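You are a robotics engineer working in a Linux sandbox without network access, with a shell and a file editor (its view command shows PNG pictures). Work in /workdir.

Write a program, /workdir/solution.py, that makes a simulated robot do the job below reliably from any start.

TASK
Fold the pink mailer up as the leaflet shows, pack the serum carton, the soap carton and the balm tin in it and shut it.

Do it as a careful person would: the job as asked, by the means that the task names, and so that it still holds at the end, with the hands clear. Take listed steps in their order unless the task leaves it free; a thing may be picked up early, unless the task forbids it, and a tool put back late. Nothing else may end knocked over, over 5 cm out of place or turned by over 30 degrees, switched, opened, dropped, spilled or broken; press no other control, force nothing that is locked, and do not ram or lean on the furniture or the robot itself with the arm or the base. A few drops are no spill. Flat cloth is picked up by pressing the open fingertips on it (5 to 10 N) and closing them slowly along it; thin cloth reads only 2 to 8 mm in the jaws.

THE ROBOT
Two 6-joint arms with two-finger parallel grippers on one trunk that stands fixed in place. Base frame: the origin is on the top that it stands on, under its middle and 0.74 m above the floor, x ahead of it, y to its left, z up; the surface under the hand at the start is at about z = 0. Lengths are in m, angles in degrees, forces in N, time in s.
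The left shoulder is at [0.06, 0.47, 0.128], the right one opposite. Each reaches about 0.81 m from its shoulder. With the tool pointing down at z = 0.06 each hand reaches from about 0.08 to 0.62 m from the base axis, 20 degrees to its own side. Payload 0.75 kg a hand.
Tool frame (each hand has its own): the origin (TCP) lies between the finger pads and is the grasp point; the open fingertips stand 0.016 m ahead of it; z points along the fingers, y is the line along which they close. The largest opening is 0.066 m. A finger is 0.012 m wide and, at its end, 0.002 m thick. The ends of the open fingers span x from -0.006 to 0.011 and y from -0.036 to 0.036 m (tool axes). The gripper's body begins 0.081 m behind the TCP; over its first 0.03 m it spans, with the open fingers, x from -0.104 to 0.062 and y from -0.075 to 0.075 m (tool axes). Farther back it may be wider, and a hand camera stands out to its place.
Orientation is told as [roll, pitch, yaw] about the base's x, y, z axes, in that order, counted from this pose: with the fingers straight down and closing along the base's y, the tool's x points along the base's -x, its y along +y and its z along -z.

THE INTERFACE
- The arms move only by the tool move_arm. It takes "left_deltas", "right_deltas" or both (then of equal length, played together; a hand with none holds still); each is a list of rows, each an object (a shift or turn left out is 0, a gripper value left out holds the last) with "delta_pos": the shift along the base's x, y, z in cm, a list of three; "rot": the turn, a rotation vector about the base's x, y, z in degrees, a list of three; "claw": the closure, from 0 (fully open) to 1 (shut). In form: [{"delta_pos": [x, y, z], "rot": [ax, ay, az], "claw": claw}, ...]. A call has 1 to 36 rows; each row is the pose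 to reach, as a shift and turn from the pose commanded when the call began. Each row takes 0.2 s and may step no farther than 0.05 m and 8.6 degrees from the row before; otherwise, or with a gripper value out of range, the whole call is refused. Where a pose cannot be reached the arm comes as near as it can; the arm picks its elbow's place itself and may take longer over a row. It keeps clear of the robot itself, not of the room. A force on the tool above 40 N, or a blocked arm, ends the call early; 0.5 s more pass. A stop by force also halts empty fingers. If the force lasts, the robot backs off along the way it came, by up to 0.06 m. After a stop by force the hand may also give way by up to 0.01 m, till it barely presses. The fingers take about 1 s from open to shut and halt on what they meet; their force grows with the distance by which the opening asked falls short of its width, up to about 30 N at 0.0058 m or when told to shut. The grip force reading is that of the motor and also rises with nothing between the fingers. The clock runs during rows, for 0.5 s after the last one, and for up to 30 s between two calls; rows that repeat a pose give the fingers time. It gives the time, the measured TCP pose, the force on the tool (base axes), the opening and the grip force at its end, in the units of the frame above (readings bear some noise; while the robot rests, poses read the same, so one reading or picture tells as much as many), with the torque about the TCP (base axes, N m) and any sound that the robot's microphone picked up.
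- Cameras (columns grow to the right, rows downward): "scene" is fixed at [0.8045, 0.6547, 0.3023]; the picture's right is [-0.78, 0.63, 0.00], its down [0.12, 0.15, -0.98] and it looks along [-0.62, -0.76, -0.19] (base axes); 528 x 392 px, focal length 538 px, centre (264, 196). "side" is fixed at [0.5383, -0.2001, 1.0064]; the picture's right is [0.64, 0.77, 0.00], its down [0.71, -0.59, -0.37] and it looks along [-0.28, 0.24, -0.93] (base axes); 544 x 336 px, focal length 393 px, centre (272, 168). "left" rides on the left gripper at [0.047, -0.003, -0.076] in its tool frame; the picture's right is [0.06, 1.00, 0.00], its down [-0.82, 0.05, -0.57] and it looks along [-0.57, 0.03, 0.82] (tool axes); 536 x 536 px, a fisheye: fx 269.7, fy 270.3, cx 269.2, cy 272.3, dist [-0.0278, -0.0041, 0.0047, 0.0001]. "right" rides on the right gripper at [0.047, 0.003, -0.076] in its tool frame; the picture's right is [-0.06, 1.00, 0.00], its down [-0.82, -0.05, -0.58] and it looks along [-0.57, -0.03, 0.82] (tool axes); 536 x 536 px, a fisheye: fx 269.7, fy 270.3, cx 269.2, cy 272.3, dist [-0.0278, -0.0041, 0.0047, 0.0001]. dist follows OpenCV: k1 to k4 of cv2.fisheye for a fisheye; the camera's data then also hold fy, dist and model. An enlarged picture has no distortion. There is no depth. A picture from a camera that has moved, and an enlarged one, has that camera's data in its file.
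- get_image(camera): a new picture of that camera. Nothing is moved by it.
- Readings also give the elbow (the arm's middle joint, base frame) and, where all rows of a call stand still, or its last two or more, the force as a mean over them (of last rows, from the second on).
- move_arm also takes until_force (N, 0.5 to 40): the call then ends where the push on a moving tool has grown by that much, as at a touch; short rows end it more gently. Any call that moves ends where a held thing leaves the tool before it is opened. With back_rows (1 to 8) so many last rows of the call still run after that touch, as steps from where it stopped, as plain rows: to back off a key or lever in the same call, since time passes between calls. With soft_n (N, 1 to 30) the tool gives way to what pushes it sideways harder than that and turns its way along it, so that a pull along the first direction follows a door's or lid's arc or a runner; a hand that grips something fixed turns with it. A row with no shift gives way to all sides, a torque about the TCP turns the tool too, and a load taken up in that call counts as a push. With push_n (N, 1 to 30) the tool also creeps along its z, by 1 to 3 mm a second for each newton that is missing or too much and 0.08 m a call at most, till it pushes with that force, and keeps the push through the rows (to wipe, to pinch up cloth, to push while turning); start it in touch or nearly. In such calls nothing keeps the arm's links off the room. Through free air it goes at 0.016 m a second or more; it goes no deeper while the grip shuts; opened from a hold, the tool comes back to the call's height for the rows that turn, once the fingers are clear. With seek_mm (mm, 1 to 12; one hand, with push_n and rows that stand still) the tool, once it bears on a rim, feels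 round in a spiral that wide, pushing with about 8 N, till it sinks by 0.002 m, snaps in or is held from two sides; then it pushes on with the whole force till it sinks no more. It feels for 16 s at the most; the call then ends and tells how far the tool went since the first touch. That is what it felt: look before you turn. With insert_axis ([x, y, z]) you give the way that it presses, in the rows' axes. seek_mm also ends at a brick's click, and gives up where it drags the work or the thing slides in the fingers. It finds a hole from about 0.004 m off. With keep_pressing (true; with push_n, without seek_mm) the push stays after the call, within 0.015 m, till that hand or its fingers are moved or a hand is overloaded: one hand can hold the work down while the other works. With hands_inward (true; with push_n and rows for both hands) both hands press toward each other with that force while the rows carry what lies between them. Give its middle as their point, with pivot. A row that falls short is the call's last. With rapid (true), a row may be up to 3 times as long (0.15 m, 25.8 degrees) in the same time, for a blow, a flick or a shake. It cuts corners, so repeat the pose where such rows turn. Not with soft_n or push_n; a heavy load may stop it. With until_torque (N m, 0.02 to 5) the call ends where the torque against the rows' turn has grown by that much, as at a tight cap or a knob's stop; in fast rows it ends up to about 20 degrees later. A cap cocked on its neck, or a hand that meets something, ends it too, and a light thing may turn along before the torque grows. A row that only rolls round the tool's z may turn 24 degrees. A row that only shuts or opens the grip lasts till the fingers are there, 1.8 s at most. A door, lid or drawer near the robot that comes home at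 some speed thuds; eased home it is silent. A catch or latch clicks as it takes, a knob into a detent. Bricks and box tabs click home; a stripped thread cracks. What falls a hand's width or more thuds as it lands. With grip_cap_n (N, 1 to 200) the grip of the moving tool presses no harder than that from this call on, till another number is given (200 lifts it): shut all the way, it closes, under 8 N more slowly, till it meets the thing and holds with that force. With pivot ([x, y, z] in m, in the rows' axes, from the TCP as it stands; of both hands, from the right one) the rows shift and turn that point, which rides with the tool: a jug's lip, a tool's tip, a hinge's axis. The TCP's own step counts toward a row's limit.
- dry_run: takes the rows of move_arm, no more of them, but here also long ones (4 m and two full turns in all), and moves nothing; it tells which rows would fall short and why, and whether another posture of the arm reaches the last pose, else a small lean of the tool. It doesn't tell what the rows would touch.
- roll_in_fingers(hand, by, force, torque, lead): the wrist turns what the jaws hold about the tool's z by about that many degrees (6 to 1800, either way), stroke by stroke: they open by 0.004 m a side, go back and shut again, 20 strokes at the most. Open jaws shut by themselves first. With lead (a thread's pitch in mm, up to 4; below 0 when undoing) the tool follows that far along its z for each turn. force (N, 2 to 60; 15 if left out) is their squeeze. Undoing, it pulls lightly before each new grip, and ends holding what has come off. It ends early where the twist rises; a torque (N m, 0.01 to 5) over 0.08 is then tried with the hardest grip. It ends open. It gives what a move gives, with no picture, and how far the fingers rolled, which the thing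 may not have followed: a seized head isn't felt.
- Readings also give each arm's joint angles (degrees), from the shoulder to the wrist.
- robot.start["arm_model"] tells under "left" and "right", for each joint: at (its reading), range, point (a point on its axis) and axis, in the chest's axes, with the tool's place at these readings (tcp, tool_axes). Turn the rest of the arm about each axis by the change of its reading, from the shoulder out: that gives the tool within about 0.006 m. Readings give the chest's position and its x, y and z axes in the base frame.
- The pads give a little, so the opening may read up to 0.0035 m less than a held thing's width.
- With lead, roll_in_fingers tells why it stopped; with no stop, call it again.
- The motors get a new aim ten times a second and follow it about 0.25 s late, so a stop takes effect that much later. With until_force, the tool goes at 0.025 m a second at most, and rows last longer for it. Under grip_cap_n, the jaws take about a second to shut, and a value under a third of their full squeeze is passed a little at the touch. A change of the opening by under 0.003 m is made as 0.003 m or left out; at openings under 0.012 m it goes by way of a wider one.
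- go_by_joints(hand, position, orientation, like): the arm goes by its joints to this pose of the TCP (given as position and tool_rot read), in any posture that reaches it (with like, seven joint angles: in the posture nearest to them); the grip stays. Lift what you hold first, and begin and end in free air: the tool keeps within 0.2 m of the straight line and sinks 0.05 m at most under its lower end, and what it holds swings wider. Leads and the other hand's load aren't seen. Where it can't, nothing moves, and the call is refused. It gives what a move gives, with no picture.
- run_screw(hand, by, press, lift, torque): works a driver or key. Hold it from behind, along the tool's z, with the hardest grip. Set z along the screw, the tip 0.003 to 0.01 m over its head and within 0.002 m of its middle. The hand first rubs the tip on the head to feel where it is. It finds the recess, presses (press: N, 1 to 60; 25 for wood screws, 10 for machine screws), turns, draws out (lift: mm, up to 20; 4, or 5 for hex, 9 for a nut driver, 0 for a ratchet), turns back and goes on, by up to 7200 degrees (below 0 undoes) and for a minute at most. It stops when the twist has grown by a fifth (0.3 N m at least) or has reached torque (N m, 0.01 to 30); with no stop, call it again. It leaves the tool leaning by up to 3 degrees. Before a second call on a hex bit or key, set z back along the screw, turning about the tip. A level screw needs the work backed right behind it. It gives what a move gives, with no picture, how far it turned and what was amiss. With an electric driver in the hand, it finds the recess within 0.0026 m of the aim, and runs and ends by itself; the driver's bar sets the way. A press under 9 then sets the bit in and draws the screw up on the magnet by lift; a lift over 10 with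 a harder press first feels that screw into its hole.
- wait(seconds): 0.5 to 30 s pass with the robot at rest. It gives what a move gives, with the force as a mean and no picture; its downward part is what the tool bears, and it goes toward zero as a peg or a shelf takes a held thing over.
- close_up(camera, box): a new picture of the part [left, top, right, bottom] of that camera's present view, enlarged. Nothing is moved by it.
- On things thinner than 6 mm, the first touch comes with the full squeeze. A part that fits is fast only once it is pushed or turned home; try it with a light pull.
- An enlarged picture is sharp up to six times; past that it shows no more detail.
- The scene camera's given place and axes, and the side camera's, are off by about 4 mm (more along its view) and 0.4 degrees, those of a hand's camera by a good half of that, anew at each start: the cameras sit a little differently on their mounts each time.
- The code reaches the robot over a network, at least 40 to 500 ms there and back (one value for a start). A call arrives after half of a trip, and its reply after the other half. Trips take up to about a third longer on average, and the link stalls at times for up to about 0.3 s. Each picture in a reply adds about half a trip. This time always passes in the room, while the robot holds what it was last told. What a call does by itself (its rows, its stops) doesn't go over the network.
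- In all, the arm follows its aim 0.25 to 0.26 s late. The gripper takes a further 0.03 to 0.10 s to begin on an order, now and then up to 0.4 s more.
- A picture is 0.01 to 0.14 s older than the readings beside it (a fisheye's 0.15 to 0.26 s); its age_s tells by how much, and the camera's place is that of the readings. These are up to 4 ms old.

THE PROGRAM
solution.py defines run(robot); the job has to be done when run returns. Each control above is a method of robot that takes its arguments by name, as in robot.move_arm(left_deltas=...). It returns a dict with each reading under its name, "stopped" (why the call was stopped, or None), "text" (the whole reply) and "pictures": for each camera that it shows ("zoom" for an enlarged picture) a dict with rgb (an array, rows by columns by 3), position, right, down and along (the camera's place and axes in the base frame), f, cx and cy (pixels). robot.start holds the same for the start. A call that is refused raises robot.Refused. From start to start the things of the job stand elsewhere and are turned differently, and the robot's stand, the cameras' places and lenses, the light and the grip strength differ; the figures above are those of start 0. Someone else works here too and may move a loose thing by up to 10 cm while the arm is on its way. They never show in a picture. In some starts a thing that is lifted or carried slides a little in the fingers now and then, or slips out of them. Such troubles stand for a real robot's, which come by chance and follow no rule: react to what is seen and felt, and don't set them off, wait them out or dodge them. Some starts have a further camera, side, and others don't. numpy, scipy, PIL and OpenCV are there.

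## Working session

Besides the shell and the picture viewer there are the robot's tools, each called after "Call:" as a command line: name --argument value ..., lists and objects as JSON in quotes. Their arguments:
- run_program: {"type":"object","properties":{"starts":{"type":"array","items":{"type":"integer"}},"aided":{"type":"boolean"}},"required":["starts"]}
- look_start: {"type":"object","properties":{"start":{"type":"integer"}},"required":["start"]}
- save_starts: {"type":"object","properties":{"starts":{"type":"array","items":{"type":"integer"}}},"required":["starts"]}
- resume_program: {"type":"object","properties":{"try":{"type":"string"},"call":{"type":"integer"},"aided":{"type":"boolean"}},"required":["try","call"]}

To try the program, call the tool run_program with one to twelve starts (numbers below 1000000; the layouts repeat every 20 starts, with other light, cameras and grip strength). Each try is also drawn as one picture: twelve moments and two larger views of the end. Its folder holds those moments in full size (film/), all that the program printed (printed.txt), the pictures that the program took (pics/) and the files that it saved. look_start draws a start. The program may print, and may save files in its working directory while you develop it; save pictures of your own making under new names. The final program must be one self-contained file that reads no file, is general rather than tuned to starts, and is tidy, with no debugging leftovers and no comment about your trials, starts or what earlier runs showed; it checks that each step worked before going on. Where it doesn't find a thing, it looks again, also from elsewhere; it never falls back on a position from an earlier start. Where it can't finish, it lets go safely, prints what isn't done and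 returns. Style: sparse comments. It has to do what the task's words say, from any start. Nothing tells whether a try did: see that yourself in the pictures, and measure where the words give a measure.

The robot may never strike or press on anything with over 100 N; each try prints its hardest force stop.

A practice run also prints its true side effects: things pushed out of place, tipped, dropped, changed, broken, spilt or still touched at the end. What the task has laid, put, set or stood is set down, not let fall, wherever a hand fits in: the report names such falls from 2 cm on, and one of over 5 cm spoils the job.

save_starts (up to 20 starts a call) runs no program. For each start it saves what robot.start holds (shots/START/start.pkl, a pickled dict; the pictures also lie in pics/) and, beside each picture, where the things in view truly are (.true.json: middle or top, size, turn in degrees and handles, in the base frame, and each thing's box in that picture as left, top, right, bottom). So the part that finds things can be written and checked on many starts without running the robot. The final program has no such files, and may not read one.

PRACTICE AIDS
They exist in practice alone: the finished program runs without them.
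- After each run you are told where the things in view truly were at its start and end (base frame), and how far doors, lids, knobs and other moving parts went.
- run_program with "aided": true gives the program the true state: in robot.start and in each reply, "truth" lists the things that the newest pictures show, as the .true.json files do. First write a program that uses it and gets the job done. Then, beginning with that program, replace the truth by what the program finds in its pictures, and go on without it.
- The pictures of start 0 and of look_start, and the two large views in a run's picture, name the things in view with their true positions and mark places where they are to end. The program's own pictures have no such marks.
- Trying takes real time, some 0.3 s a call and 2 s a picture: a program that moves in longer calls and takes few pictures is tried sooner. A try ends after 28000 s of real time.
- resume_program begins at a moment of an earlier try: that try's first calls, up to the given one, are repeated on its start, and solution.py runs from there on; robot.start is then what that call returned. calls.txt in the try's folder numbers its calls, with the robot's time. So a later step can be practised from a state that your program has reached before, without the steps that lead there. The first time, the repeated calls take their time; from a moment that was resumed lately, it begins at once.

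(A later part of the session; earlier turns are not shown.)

```bash
cd /workdir && ls && ls dev && wc -l dev/*.py && cat dev/items.py
```

```text
__pycache__
dev
mk
mkfinal
ortho.py
pics
runs
sheet.py
shots
solution.py
start0
tr
v
z
LIB
base.py
calib.py
devx.py
e2.py
e6.py
ev.py
h.py
handmodel.py
items.py
items_ev.py
job.py
kin.py
model.py
old
plan.py
rig.py
sim.py
story.py
tabs.py
tools.py
track.py
vision.py
    34 dev/base.py
    63 dev/calib.py
   103 dev/devx.py
    20 dev/e2.py
    15 dev/e6.py
    26 dev/ev.py
     2 dev/h.py
    26 dev/handmodel.py
   126 dev/items.py
    17 dev/items_ev.py
   326 dev/job.py
   102 dev/kin.py
    50 dev/model.py
   430 dev/plan.py
   178 dev/rig.py
    78 dev/sim.py
    21 dev/story.py
    11 dev/tabs.py
    53 dev/tools.py
   193 dev/track.py
   137 dev/vision.py
  2011 total


# ---------------------------------------------------------------- the things to pack

BOARD = 9.


class Item(NamedTuple):
    name: str
    size: np.ndarray
    ink: callable   # how much a tint is that of its print
    spot: tuple     # its place in the box
    lean: float     # the hand leans away from the lid and tilts away from what is beside it
    tilt: float
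    off: float      # where it is gripped along its length
    roll: int = 0   # the quarter turns about its length that a fall has given it

    @property
    def round(self): return self.size[0] == self.size[1]

    @property
    def grip(self): return Pose(vec(self.off, 0, 9), ori(180, self.lean, 180), min(self.size[1] + 26, OPEN))

    def ways(self):
        """Upright, upside down and, for a carton, on its side."""
        return [self, self._replace(roll=2)] + [self._replace(roll=1, size=self.size[[0, 2, 1]])] * (not self.round)

    def skin(self):
        """Points on its print (0), on its label (1) and just off its print (2), each with the way it shows."""
        a, b, high = self.size / [2, 2, 1]
        if self.round:
            rings = ([18.7, 20.6], [10, 16.7], [22.6]) if self.roll == 0 else ([22.7], [8, 16], [8, 16, 19.5])
            rows = [(r * cos(t), r * sin(t), high, *UP, kind) for t in range(0, 360, 15) for kind in range(3) for r in rings[kind]]
        else:
            rows = []
            for s in (1, -1):
                for x, label in ((.25 * a, 1), (.68 * a - 1, 1), (.68 * a + 1, 0), (a - 1, 0)):
                    rows += [(s * x, y, high, *UP, label * (self.roll < 2)) for y in np.linspace(-1, 1, 4) * (b - 1 - 2 * label)]
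                    rows += [(s * x, t * b, z, 0, t, 0, label * (self.roll != t)) for t in (1, -1) for z in (1 + 2 * label, high - 4)]
                for z, out in ((0, 1), (high, -1)):
                    rows += [(s * x, t * (b + 1), z, 0, t * out, 0, 2) for t in (1, -1) for x in (.76 * a, .92 * a)]
                    rows += [(s * (a + 1), y, z, s * out, 0, 0, 2) for y in (-b / 2, b / 2)]
                rows += [(s * a, y, z, s, 0, 0, 0) for y in (1 - b, b - 1) for z in (1, high - 4)]
        rows = vec(*rows)
        return rows[:, :3], rows[:, 3:6], rows[:, 6]


ITEMS = (Item('serum carton', vec(96, 29, 29), lambda red, blue: (-red - .04 - np.maximum(blue, 0)) / .17, (-2, -53), 15, -7, -8),
         Item('soap carton', vec(68, 44, 22), lambda red, blue: np.min([blue - .6 * red + .07, 2 * red, blue - .02], 0) / .25, (-20, -4), 19, -3, 0),
         Item('balm tin', vec(48, 48, 22), lambda red, blue: np.minimum(.05 - blue - 2 * red, 3 * red - .18) / .3, (24, 44), 0, 8, 0))


class Finder:
    """Rates poses of an item by how well its print and white label fall on those colours in a view.
    The tin's bare underside has no print, so there the picture's edges stand for it."""

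    def __init__(self, item, view):
        red, blue = view['tint']
        self.item, self.view, self.skin, self.bare = item, view, item.skin(), item.round and item.roll
        self.ink = item.ink(red, blue).clip(0, 1) * (view['light'] > .16)
        self.white = (1.4 - np.hypot(red, blue) / .22).clip(0, 1) * (view['light'] / .5).clip(.3, 1)
        if self.bare:
            slopes = [ndi.gaussian_gradient_magnitude(c, 1) for c in (np.log(view['light'] + .3), red / 2, blue / 2)]
            self.ink = (np.linalg.norm(slopes, axis=0) / .025 - .3).clip(0, 1)

    def rate(self, P, R):
        points, normals, kinds = self.skin
        points, normals = P[:, None] + points @ R.swapaxes(1, 2), normals @ R.swapaxes(1, 2)
        sight, at = self.view['position'] - points, project(self.view, points)
        weight = ((normals * sight).sum(-1) / np.linalg.norm(sight, axis=-1)).clip(1e-6, .4)
        ink, white, spill = (np.average(sample(image, at[:, kinds == k], 0), 1, weight[:, kinds == k])
                             for k, image in enumerate((self.ink, self.white, self.ink)))
        if self.bare:
            return .83 * ink * np.sqrt(white) * (1 - spill)
        return (ink if self.item.roll == 2 else np.sqrt(ink * white)) * (1 - .3 * spill)

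    def climb(self, p, R, free):
        """Improves a pose by the free ones of its own shifts x, y, z and turns about them; gives its rating first."""
        moves = np.stack(np.meshgrid(*[(0, 1, -1) if f else (0,) for f in free]), -1).reshape(-1, 6)
        for step in (4, 4, 2, 2, 2, 2, 1, 1, 1, 1, .5, .5, .5, .25, .25):
            P, turns = p + step * moves[:, :3] @ R.T, R @ Rotation.from_rotvec(step * moves[:, 3:], degrees=True).as_matrix()
            rating = self.rate(P, turns)
            p, R = P[rating.argmax()], turns[rating.argmax()]
        return rating.max(), p, R

    def patches(self):
        """The middles of the largest patches of its print within the left hand's part of the table."""
        x, y = np.meshgrid(np.arange(100, 480, 2.), np.arange(-180, 460, 2.))
        top = sample(self.ink, project(self.view, np.stack([x, y, 0 * x + BOARD + self.item.size[2]], -1)), 0)
        if self.bare:
            r = np.hypot(*np.mgrid[-24:25:2, -24:25:2])
            ring, disc = abs(r - 22) < 1.2, r < 18
            top = ndi.correlate(top, ring / ring.sum() - disc / disc.sum())
        blobs = ndi.label(cv2.dilate(top, np.ones((3, 3))) > .4)[0]
        return [vec(x[blobs == k].mean(), y[blobs == k].mean(), BOARD) for k in 1 + np.argsort(-np.bincount(blobs.ravel())[1:])[:5]]

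    def search(self):
        """The best rating on the board or beside it, with the place and axes that give it."""
        carton = not self.item.round
        arm = .42 * self.item.size[0] * carton * (self.item.roll < 2)
        free, found = (1, 1, 0, 0, 0, carton), [(0, None, None)]
        shifts = np.stack(np.meshgrid(*[np.arange(-8, 9, 4) if carton else np.arange(-20, 21, 2)] * 2, 0), -1).reshape(-1, 3)
        turns = np.repeat([Rz(a) for a in range(0, 360 if carton else 1, 6)], len(shifts), 0)
        for patch in self.patches():
            P = patch + arm * turns[:, :, 0] + np.resize(shifts, (len(turns), 3))
            i = self.rate(P, turns).argmax()
            found.append(self.climb(P[i], turns[i], free))
        rating, p, R = max(found, key=lambda pose: pose[0])
        if rating > .3:
            sight = p - self.view['position']
            lower = self.climb(p + sight * (CARD / 2 - BOARD) / sight[2], R, free)
            if lower[0] > rating + (self.wood_round(p) - .22) / 2:
                return lower
        return rating, p, R

    def wood_round(self, p):
        ring = project(self.view, p + (self.item.size[0] / 2 + 8) * vec(*[Rz(a)[0] for a in range(0, 360, 5)]))
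        red, blue = (sample(tint, ring, 0) for tint in self.view['tint'])
        return ((red > .12) & (blue < -.15)).mean()


def spotted(item, view):
    """The item the way it lies, its place and its axes; None if the view does not show it."""
    (rating, p, R), way = max(((Finder(way, view).search(), way) for way in item.ways()), key=lambda found: found[0][0])
    spotted.rating = rating  # dev
    return (way, p, R) if rating > .55 else None
```

```bash
cd /workdir && cat dev/plan.py
```

```text
# ---------------------------------------------------------------- the job

AHEAD = vec(1, 0, 0)
FOOT = 47.   # the radius of the trunk's foot
RIM_HALF = vec(60, 94.5)


def lookout(h, u, z=160): return Pose(vec(u, 165 * SIDE[h], z), inward(h, 18))


class Job(Hands):
    def __init__(self, rig, place):
        super().__init__(rig, place)
        self.holding = None

    def loose(self):
        """A raised back wall that no side wall holds springs back, and the lid's weight then tips the floor up."""
        return ('floor', 'back', 'lid') if self.angles.get('back', 0) > 10 and not self.closed(1) else ()

    def measure(self, h, *names):
        """Takes the mailer's place and the named angles from this hand's picture and the scene camera's, if they show it."""
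        before = Shape(self.place, self.angles)
        centre = vec(*self.place[:2], 85 if self.angles.get('back', 0) > 60 else 40)
        view = self.rig.look(h)
        shape = follow(before, [view, self.rig.zoom(centre, 155)], names)
        if shape.fit < .72:
            views = [view, self.rig.zoom(centre, 280)]
            moved = follow(before, views, names, 112, 32, 8)
            shape = moved if moved.fit > shape.fit + .05 else shape
            if self.loose():
                more = tuple(dict.fromkeys(self.loose() + names))
                swung = follow(before, views, more)
                shape, names = (swung, more) if swung.fit > shape.fit + .1 else (shape, names)
        self.shape = shape  # dev
        if shape.fit > .55:
            self.place = shape.place
            for name in names:
                self.angles.update({part: shape.angles[part] for part in guesses(name)[0]})
        return shape.fit > .55

    def see(self, h, *names):
        """Looks at the mailer from this hand's side; where that fails, from other places."""
        self.rise(h, 135)
        spot = lookout(h, -25 if any(name[0] == 'back ear' for name in names) else 25)
        if np.linalg.norm(self.aim(h).at - spot.at) > (12 if names else 60):
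            self.travel(hold=2, **{h: [spot]})
        if self.measure(h, *names):
            return
        for u, z in ((40, 215), (-10, 190)):
            self.travel(hold=2, **{h: [lookout(h, u, z)]})
            if self.measure(h, *names):
                return
        raise Stuck('the mailer cannot be made out')

    def make_room(self, h):
        self.rise(h, 135)
        self.rig.travel(**{h: [Pose(vec(300, 220 * SIDE[h] - 80, 190), inward(h, 10))]})

    def bend(self, crease):
        """How far a crease stands bent; for a side wall, its three together."""
        return sum(self.angles.get(name, 0) for name in (side_wall(crease[1], 0, 0, 0) if crease[0] == 'outer' else [crease]))

    def closed(self, s): return self.angles.get(('outer', s), 0) > 80

    def square(self, slack=(7, 7, 2.5)):
        """Slides the mailer to where both hands reach all of it and the trunk's foot is not over it."""
        for _ in range(3):
            (p, R), flat = placed(self.place), self.bend(('outer', 1)) < 12
            free = np.linalg.norm(p + RIM @ R.T, axis=1).min() > FOOT or self.angles.get('back', 0) > 10
            if free and (abs(self.place - FOLD_PLACE) * [1, 1, flat] < slack).all():
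                return
            self.release()
            for h in HANDS:
                self.rise(h, 135)
            if flat:
                for h in HANDS:
                    self.pin(h, Pose(vec(30, 132 * SIDE[h], 0), inward(h, 14), 0), 6, 90)
                self.drag(HANDS, FOLD_PLACE)
                self.rise('left', 135)
            else:
                self.pin('right', Pose(vec(-10, -39, 0), inward('right', 10, 180), 0), 6, 135)
                self.drag(['right'], np.r_[FOLD_PLACE[:2], self.place[2]])
            self.see('right')

    def hold(self, h, u, v, axes):
        if self.holding != (h, u, v):
            near = self.aim(h).at[2] < 30
            self.rise(h, 22)
            self.pin(h, Pose(vec(u, v, 0), axes, 0), 24, 18 if near else 130)
            self.holding = h, u, v
            self.see(other(h))
            if np.linalg.norm(self.pose(h).at[:2] - [u, v]) > 14:
                raise Stuck('the mailer has moved under the fingers')

    def hold_behind_front(self): self.hold('left', -18, -22, ori(-35, 38, 90))

    def lift_front(self):
        """The first, small lift leaves a gap under the edge, so that the finger gets under it for the second."""
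        self.hold_behind_front()
        self.lift('right', vec(59, -28, 0), AHEAD, 61.3, 11, 34, 58)
        self.angles['front'] = 25
        self.see('right', 'front')

    def fold_front(self):
        self.hold_behind_front()
        self.fold('right', vec(59, -22, 0), AHEAD, 61.3, ori(150, 45, 90), 0, 166, 9, 10)
        self.angles.update({'front': 96, ('front ear', 1): -45, ('front ear', -1): -45})
        self.see('right', 'front')

    def hold_beside(self, h, u):
        self.hold(other(h), u, *((45, ori(-65, 35, 90)) if h == 'right' else (-39, inward('right', 10, 180))))

    def lift_back_ear(self, h):
        self.hold_beside(h, -84)
        self.lift(h, vec(-84, 94.5 * SIDE[h], 0), vec(0, SIDE[h], 0), 55.8, 7, 62)
        self.angles['back ear', SIDE[h]] = 25
        self.see(h, ('back ear', SIDE[h]))

    def fold_back_ear(self, h):
        self.hold_beside(h, -84)
        self.fold(h, vec(-84, 94.5 * SIDE[h], 0), vec(0, SIDE[h], 0), 55.8, inward(h, 32), 46, 173, 2)
        self.angles['back ear', SIDE[h]] = 92
        self.see(h, ('back ear', SIDE[h]))

    def fold_front_ear(self, h):
        self.hold_for_side(h)
        self.sweep_front_ear(h)
        self.crease_front_ear(h)
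        self.angles.update({('front ear', SIDE[h]): 94, 'front': 88})
        self.see(h, 'front', ('front ear', SIDE[h]))

    def hold_for_side(self, h):
        if h == 'left':
            self.hold_beside(h, -24)
        else:
            self.hold_box()

    def hold_box(self):
        if self.holding != 'wall':
            self.take_side('left')
            self.holding = 'wall'
            self.gripping('left', 5, 14, 'the side wall')
            self.see('right')

    def lift_side(self, h):
        s = SIDE[h]
        self.hold_for_side(h)
        self.lift(h, vec(0, 162.5 * s, 0), vec(0, s, 0), 62.7, 9, 70)
        self.angles.update(side_wall(s, 0, 0, 23))
        self.see(h, ('outer', s))

    def crease_side(self, h):
        s = SIDE[h]
        self.hold_for_side(h)
        self.raise_side(h)
        self.crease_top(h)
        self.angles.update(side_wall(s, 41, 54, 26))
        self.see(h, ('outer', s))

    def hold_back_wall(self):
        if self.holding != 'back ear':
            self.holding = None
            self.see('right', *self.loose())
            self.raise_back_wall(self.angles.get('back', 0))
            self.holding = 'back ear'
            self.angles.update(back=90, floor=0)
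        self.gripping('right', .6, 6, 'the back ear')
        self.see('left', 'back')
        if self.angles['back'] < 70:
            raise Stuck('the back wall does not stand')
        self.angles['back'] = 90

    def release(self):
        if self.holding == 'back ear':
            self.leave_back_ear()
            if not self.closed(1):
                self.angles['back'] = .55 * self.angles['back'] - 5
        elif self.holding == 'wall':
            self.let_side_go('left')
        elif self.holding in (('tuck', 'left'), ('tuck', 'right')):
            self.leave_tuck(self.holding[1], self.angles.get('tuck', 0))
        elif self.holding == 'item' and self.rig.width('left') > 15:
            self.put_back()
        self.holding, self.rig.carrying = None, False

    def close_side(self, h):
        s = SIDE[h]
        self.hold_back_wall() if h == 'left' else self.hold_box()
        self.rig.heard = 0
        self.roll_side(h)
        self.leave_side(h)
        self.angles.update(side_wall(s, 90, 85, 95))
        self.see(h, ('outer', s))

    def lock_side(self, h):
        """Each of the wall's two tabs clicks as it goes home; if they do not, the wall is rolled over again."""
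        s = SIDE[h]
        for _ in range(3):
            if self.closed(s):
                if h == 'left':
                    self.make_room('left')
                    self.release()
                    self.see('right')
                self.seat_side(s)
                self.see('right', ('outer', s))
                if self.closed(s) and self.rig.heard >= 2:
                    return
            self.close_side(h)
        raise Stuck('the tabs do not go home')

    def bring_box(self):
        for _ in range(3):
            if (abs(self.place - PACK_PLACE) < [16, 14, 9]).all():
                return
            self.hold_box()
            self.make_room('right')
            self.drag(['left'], PACK_PLACE)
            self.release()
            self.see('left')
        raise Stuck('the box is not where it is to be packed')

    def gripping(self, h, least, most, what):
        if not least < self.rig.width(h) < most:
            raise Stuck('%s is not between the fingers' % what)

    def spot(self, item): return Finder(item, self.rig.look('left')).search()

    def find(self, item):
        for x, y, yaw in ((265, 215, 80), (330, 130, 40), (300, 320, 70), (275, 10, 0), (360, 40, 20), (230, 250, 90)):
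            self.rise('left', 135)
            self.rig.travel(hold=2, left=[Pose(vec(x, y, 150), Rz(yaw) @ ori(180, 8, 180))])
            found = self.spot(item)
            if found:
                return found
        raise Stuck('the %s is nowhere to be seen' % item.name)

    def rate_in_box(self, item):
        p, R = placed(self.place)
        return Finder(item, self.rig.look('left')).climb(p + R @ [*item.spot, CARD], R, (1, 1, 0, 0, 0, 1))[0]

    def grip_for(self, item, p, R):
        """The pose to grip it at; in the box or close by, the fingers open less and tilt away from the side wall."""
        yaw = np.interp(p[1], [130, 190], [0, 70]) if item.round else (atan(R[1, 0], R[0, 0]) + 62) % 180 - 62
        grip = self.local(item.grip.within(p, Rz(min(yaw, 104))))
        if (abs(grip.at[:2]) < RIM_HALF + 65).all():
            tilt = np.interp(abs(grip.at[1]), [20, 45, 94, 95], [0, 8, 8, -8]) * np.sign(grip.at[1])
            grip = Pose(grip.at + 2 * UP, Rx(tilt) @ grip.axes, item.size[1] + 11)
        return grip.within(*placed(self.place))

    def cramped(self, take):
        """Whether a wall of the box is in the way of the fingers."""
        grip = self.local(take)
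        beyond, reach = abs(grip.at[:2]) - RIM_HALF, abs(grip.axes[:2, :2]) @ [20, grip.width / 2 + 17]
        return (beyond < reach).all() and not (beyond < -reach).all()

    def reach_for(self, item):
        """Brings the open fingers over the item till it is seen to lie right under them; gives the pose to grip it at."""
        take = self.grip_for(item, *self.find(item))
        for _ in range(6):
            if self.cramped(take):
                u, v = self.local(take).at[:2]
                if v < 30 and (abs(vec(u, v)) < RIM_HALF).all():
                    return None
                self.clear_wall(u)
                self.see('left')
                take = self.grip_for(item, *self.find(item))
                continue
            far = np.linalg.norm((self.rig.arms['left'].aim.at - take.at)[:2]) > 15
            if far:
                self.rise('left', 100)
            self.rig.travel(left=[take.moved(95 * UP)] * int(far) + [take.moved(38 * UP)])
            self.rig.settle('left', tries=1)
            before, take = take, self.grip_for(item, *self.spot(item) or self.find(item))
            if np.linalg.norm(take.at - before.at) < 7 and self.rig.arms['left'].aim.at[2] < 70:
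                return take
        raise Stuck('the %s cannot be got at' % item.name)

    def slide_of(self, item):
        """How far the held item has slid along its length and its height."""
        hand, grip = self.rig.pose('left'), item.grip
        R = hand.axes @ grip.axes.T
        p = hand.at - R @ grip.at
        rating, now, _ = Finder(item, self.rig.look('left')).climb(p, R, (1, 0, 1, 0, 1, 0))
        slide = R.T @ (now - p) * (rating > .5)
        return np.clip(slide - np.clip(slide, -2, 2), -14, 14)

    def put_back(self):
        rig, held = self.rig, self.taken.but(width=0)
        if np.linalg.norm((rig.pose('left').at - held.at)[:2]) > 15:
            self.rise('left', 100)
            rig.travel(left=[held.moved(90 * UP)])
        rig.go(step=10, left=[held])
        rig.go(hold=3, left=[self.taken])
        self.rise('left', 100)

    def pack(self, item):
        self.bring_box()
        self.make_room('right')
        rig, wide = self.rig, item.size[1]
        take = self.taken = self.reach_for(item)
        if not take:
            return
        rig.go(step=10, left=[take.moved((item.size[2] - 3) * UP)])
        rig.settle('left')
        rig.go(step=10, left=[take])
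        rig.go(hold=5, left=[take.but(width=0)])
        self.holding, rig.carrying = 'item', True
        self.gripping('left', wide - 5, wide + 3, 'the ' + item.name)
        held = item.grip.but(width=0)
        put = held.within(vec(*item.spot, CARD + wide / 2 * abs(sin(item.tilt))), Rx(item.tilt))
        rig.go(step=15, left=[take.moved(80 * UP).but(width=0)])
        gate = [held.moved(vec(35, 170, 95))] * int(self.aim('left').at[1] > 140)
        self.travel(left=gate + [put.moved(vec(10, 10, 85))])
        if not self.measure('left'):
            raise Stuck('the box cannot be made out')
        put = put.moved(-self.slide_of(item))
        self.gripping('left', wide - 5, wide + 3, 'the ' + item.name)
        self.go(step=15, left=[put.moved(70 * UP), put.moved(30 * UP)])
        rig.settle('left')
        self.go(step=6, left=[put.moved(-UP)])
        self.holding, rig.carrying = None, False
        self.go(hold=3, left=[put.but(width=wide + 5)])
        self.go(step=15, hold=1, left=[put.moved(by).but(width=wide + 5) for by in (60 * UP, vec(15, 15, 95))])
        if self.rate_in_box(item) < .4:
            raise Stuck('the %s is not in the box' % item.name)
        self.see('left')

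    def hold_tuck(self, h):
        if self.holding != ('tuck', h):
            self.take_tuck(h, self.angles.get('tuck', 0))
            self.holding = 'tuck', h
            self.gripping(h, .6, 6, 'the tuck flap')
            self.go(**{h: [self.aim(h).but(push=-8 * UP)]})

    def fold_tuck(self):
        self.bring_box()
        self.hold_tuck('left')
        self.crease_tuck('left')
        self.angles['tuck'] = 55
        self.see('right', 'tuck')

    def fold_wing(self, h):
        self.hold_tuck(other(h))
        if h == 'left':
            self.see(h)
        self.pinch_wing(h)
        self.leave_wing(h)
        self.angles['wing', SIDE[h]] = 96
        self.see(h, ('wing', SIDE[h]))
        self.release()
        self.see(other(h))

    def shut(self):
        self.shut_lid()
        self.angles['lid'] = 90
        self.see('right', 'lid')

    def stages(self):
        """In the leaflet's order: the action, its argument, and the crease that has to stand at so many degrees after it."""
        yield self.square, None, None, 0
        yield self.lift_front, None, 'front', 13
        yield self.fold_front, None, 'front', 84
        for h in ('right', 'left'):
            yield self.lift_back_ear, h, ('back ear', SIDE[h]), 14
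            yield self.fold_back_ear, h, ('back ear', SIDE[h]), 82
        for h in HANDS:
            yield self.fold_front_ear, h, ('front ear', SIDE[h]), 80
            yield self.lift_side, h, ('outer', SIDE[h]), 14
            yield self.crease_side, h, ('outer', SIDE[h]), 92
            yield self.close_side, h, ('outer', SIDE[h]), 250
            yield self.lock_side, h, None, 0
        for item in ITEMS:
            yield self.pack, item, None, 0
        yield self.fold_tuck, None, 'tuck', 28
        for h in ('right', 'left'):
            yield self.fold_wing, h, ('wing', SIDE[h]), 84
        yield self.shut, None, 'lid', 82

    def let_go(self):
        """Opens both hands and draws them back the way their fingers point."""
        self.release()
        for h in HANDS:
            self.rig.limit_grip(h)
            now = self.pose(h)
            if now.at[2] < 150:
                now = now.but(width=min(now.width + 16, OPEN))
                back = now.moved(-70 * now.axes[:, 2])
                self.go(hold=3, **{h: [now]})
                self.go(step=15, **{h: [back, back.moved(max(140 - back.at[2], 0) * UP)]})

    def do(self, action, argument, crease, least):
        """Tries a step till it is seen to have worked."""
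        why = None
        for self.effort in (1, 1.1, .9, 1.2, 1, 1.3, .85, 1.1):
            try:
                if why:
                    print('Starting a step anew, as', why)
                    self.let_go()
                    self.see('right', *[crease] * bool(crease))
                    if crease and self.bend(crease) >= least:
                        return
                why = None
                if not self.closed(1):
                    self.square((18, 18, 7))
                action(*[argument] * bool(argument))
                if not crease or self.bend(crease) >= least:
                    return
            except Stuck as trouble:
                why = str(trouble)
        raise Stuck(why or 'the card did not keep its fold')


def run(robot):
    rig, job, todo = Rig(robot), None, ['folding, packing and shutting the mailer']
    try:
        job = Job(rig, calibrate(rig))
        job.see('right')
        stages = list(job.stages())
        todo = [' '.join(filter(None, (action.__name__.replace('_', ' '), getattr(what, 'name', what)))) for action, what, *_ in stages]
        for stage in stages:
            job.do(*stage)
            todo.pop(0)
        print('The mailer is folded, packed and shut.')
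    except Stuck as trouble:
        print('Stopped, as %s. Not done: %s.' % (trouble, ', '.join(todo)))
        if job:
            with contextlib.suppress(Stuck):
                job.let_go()
```

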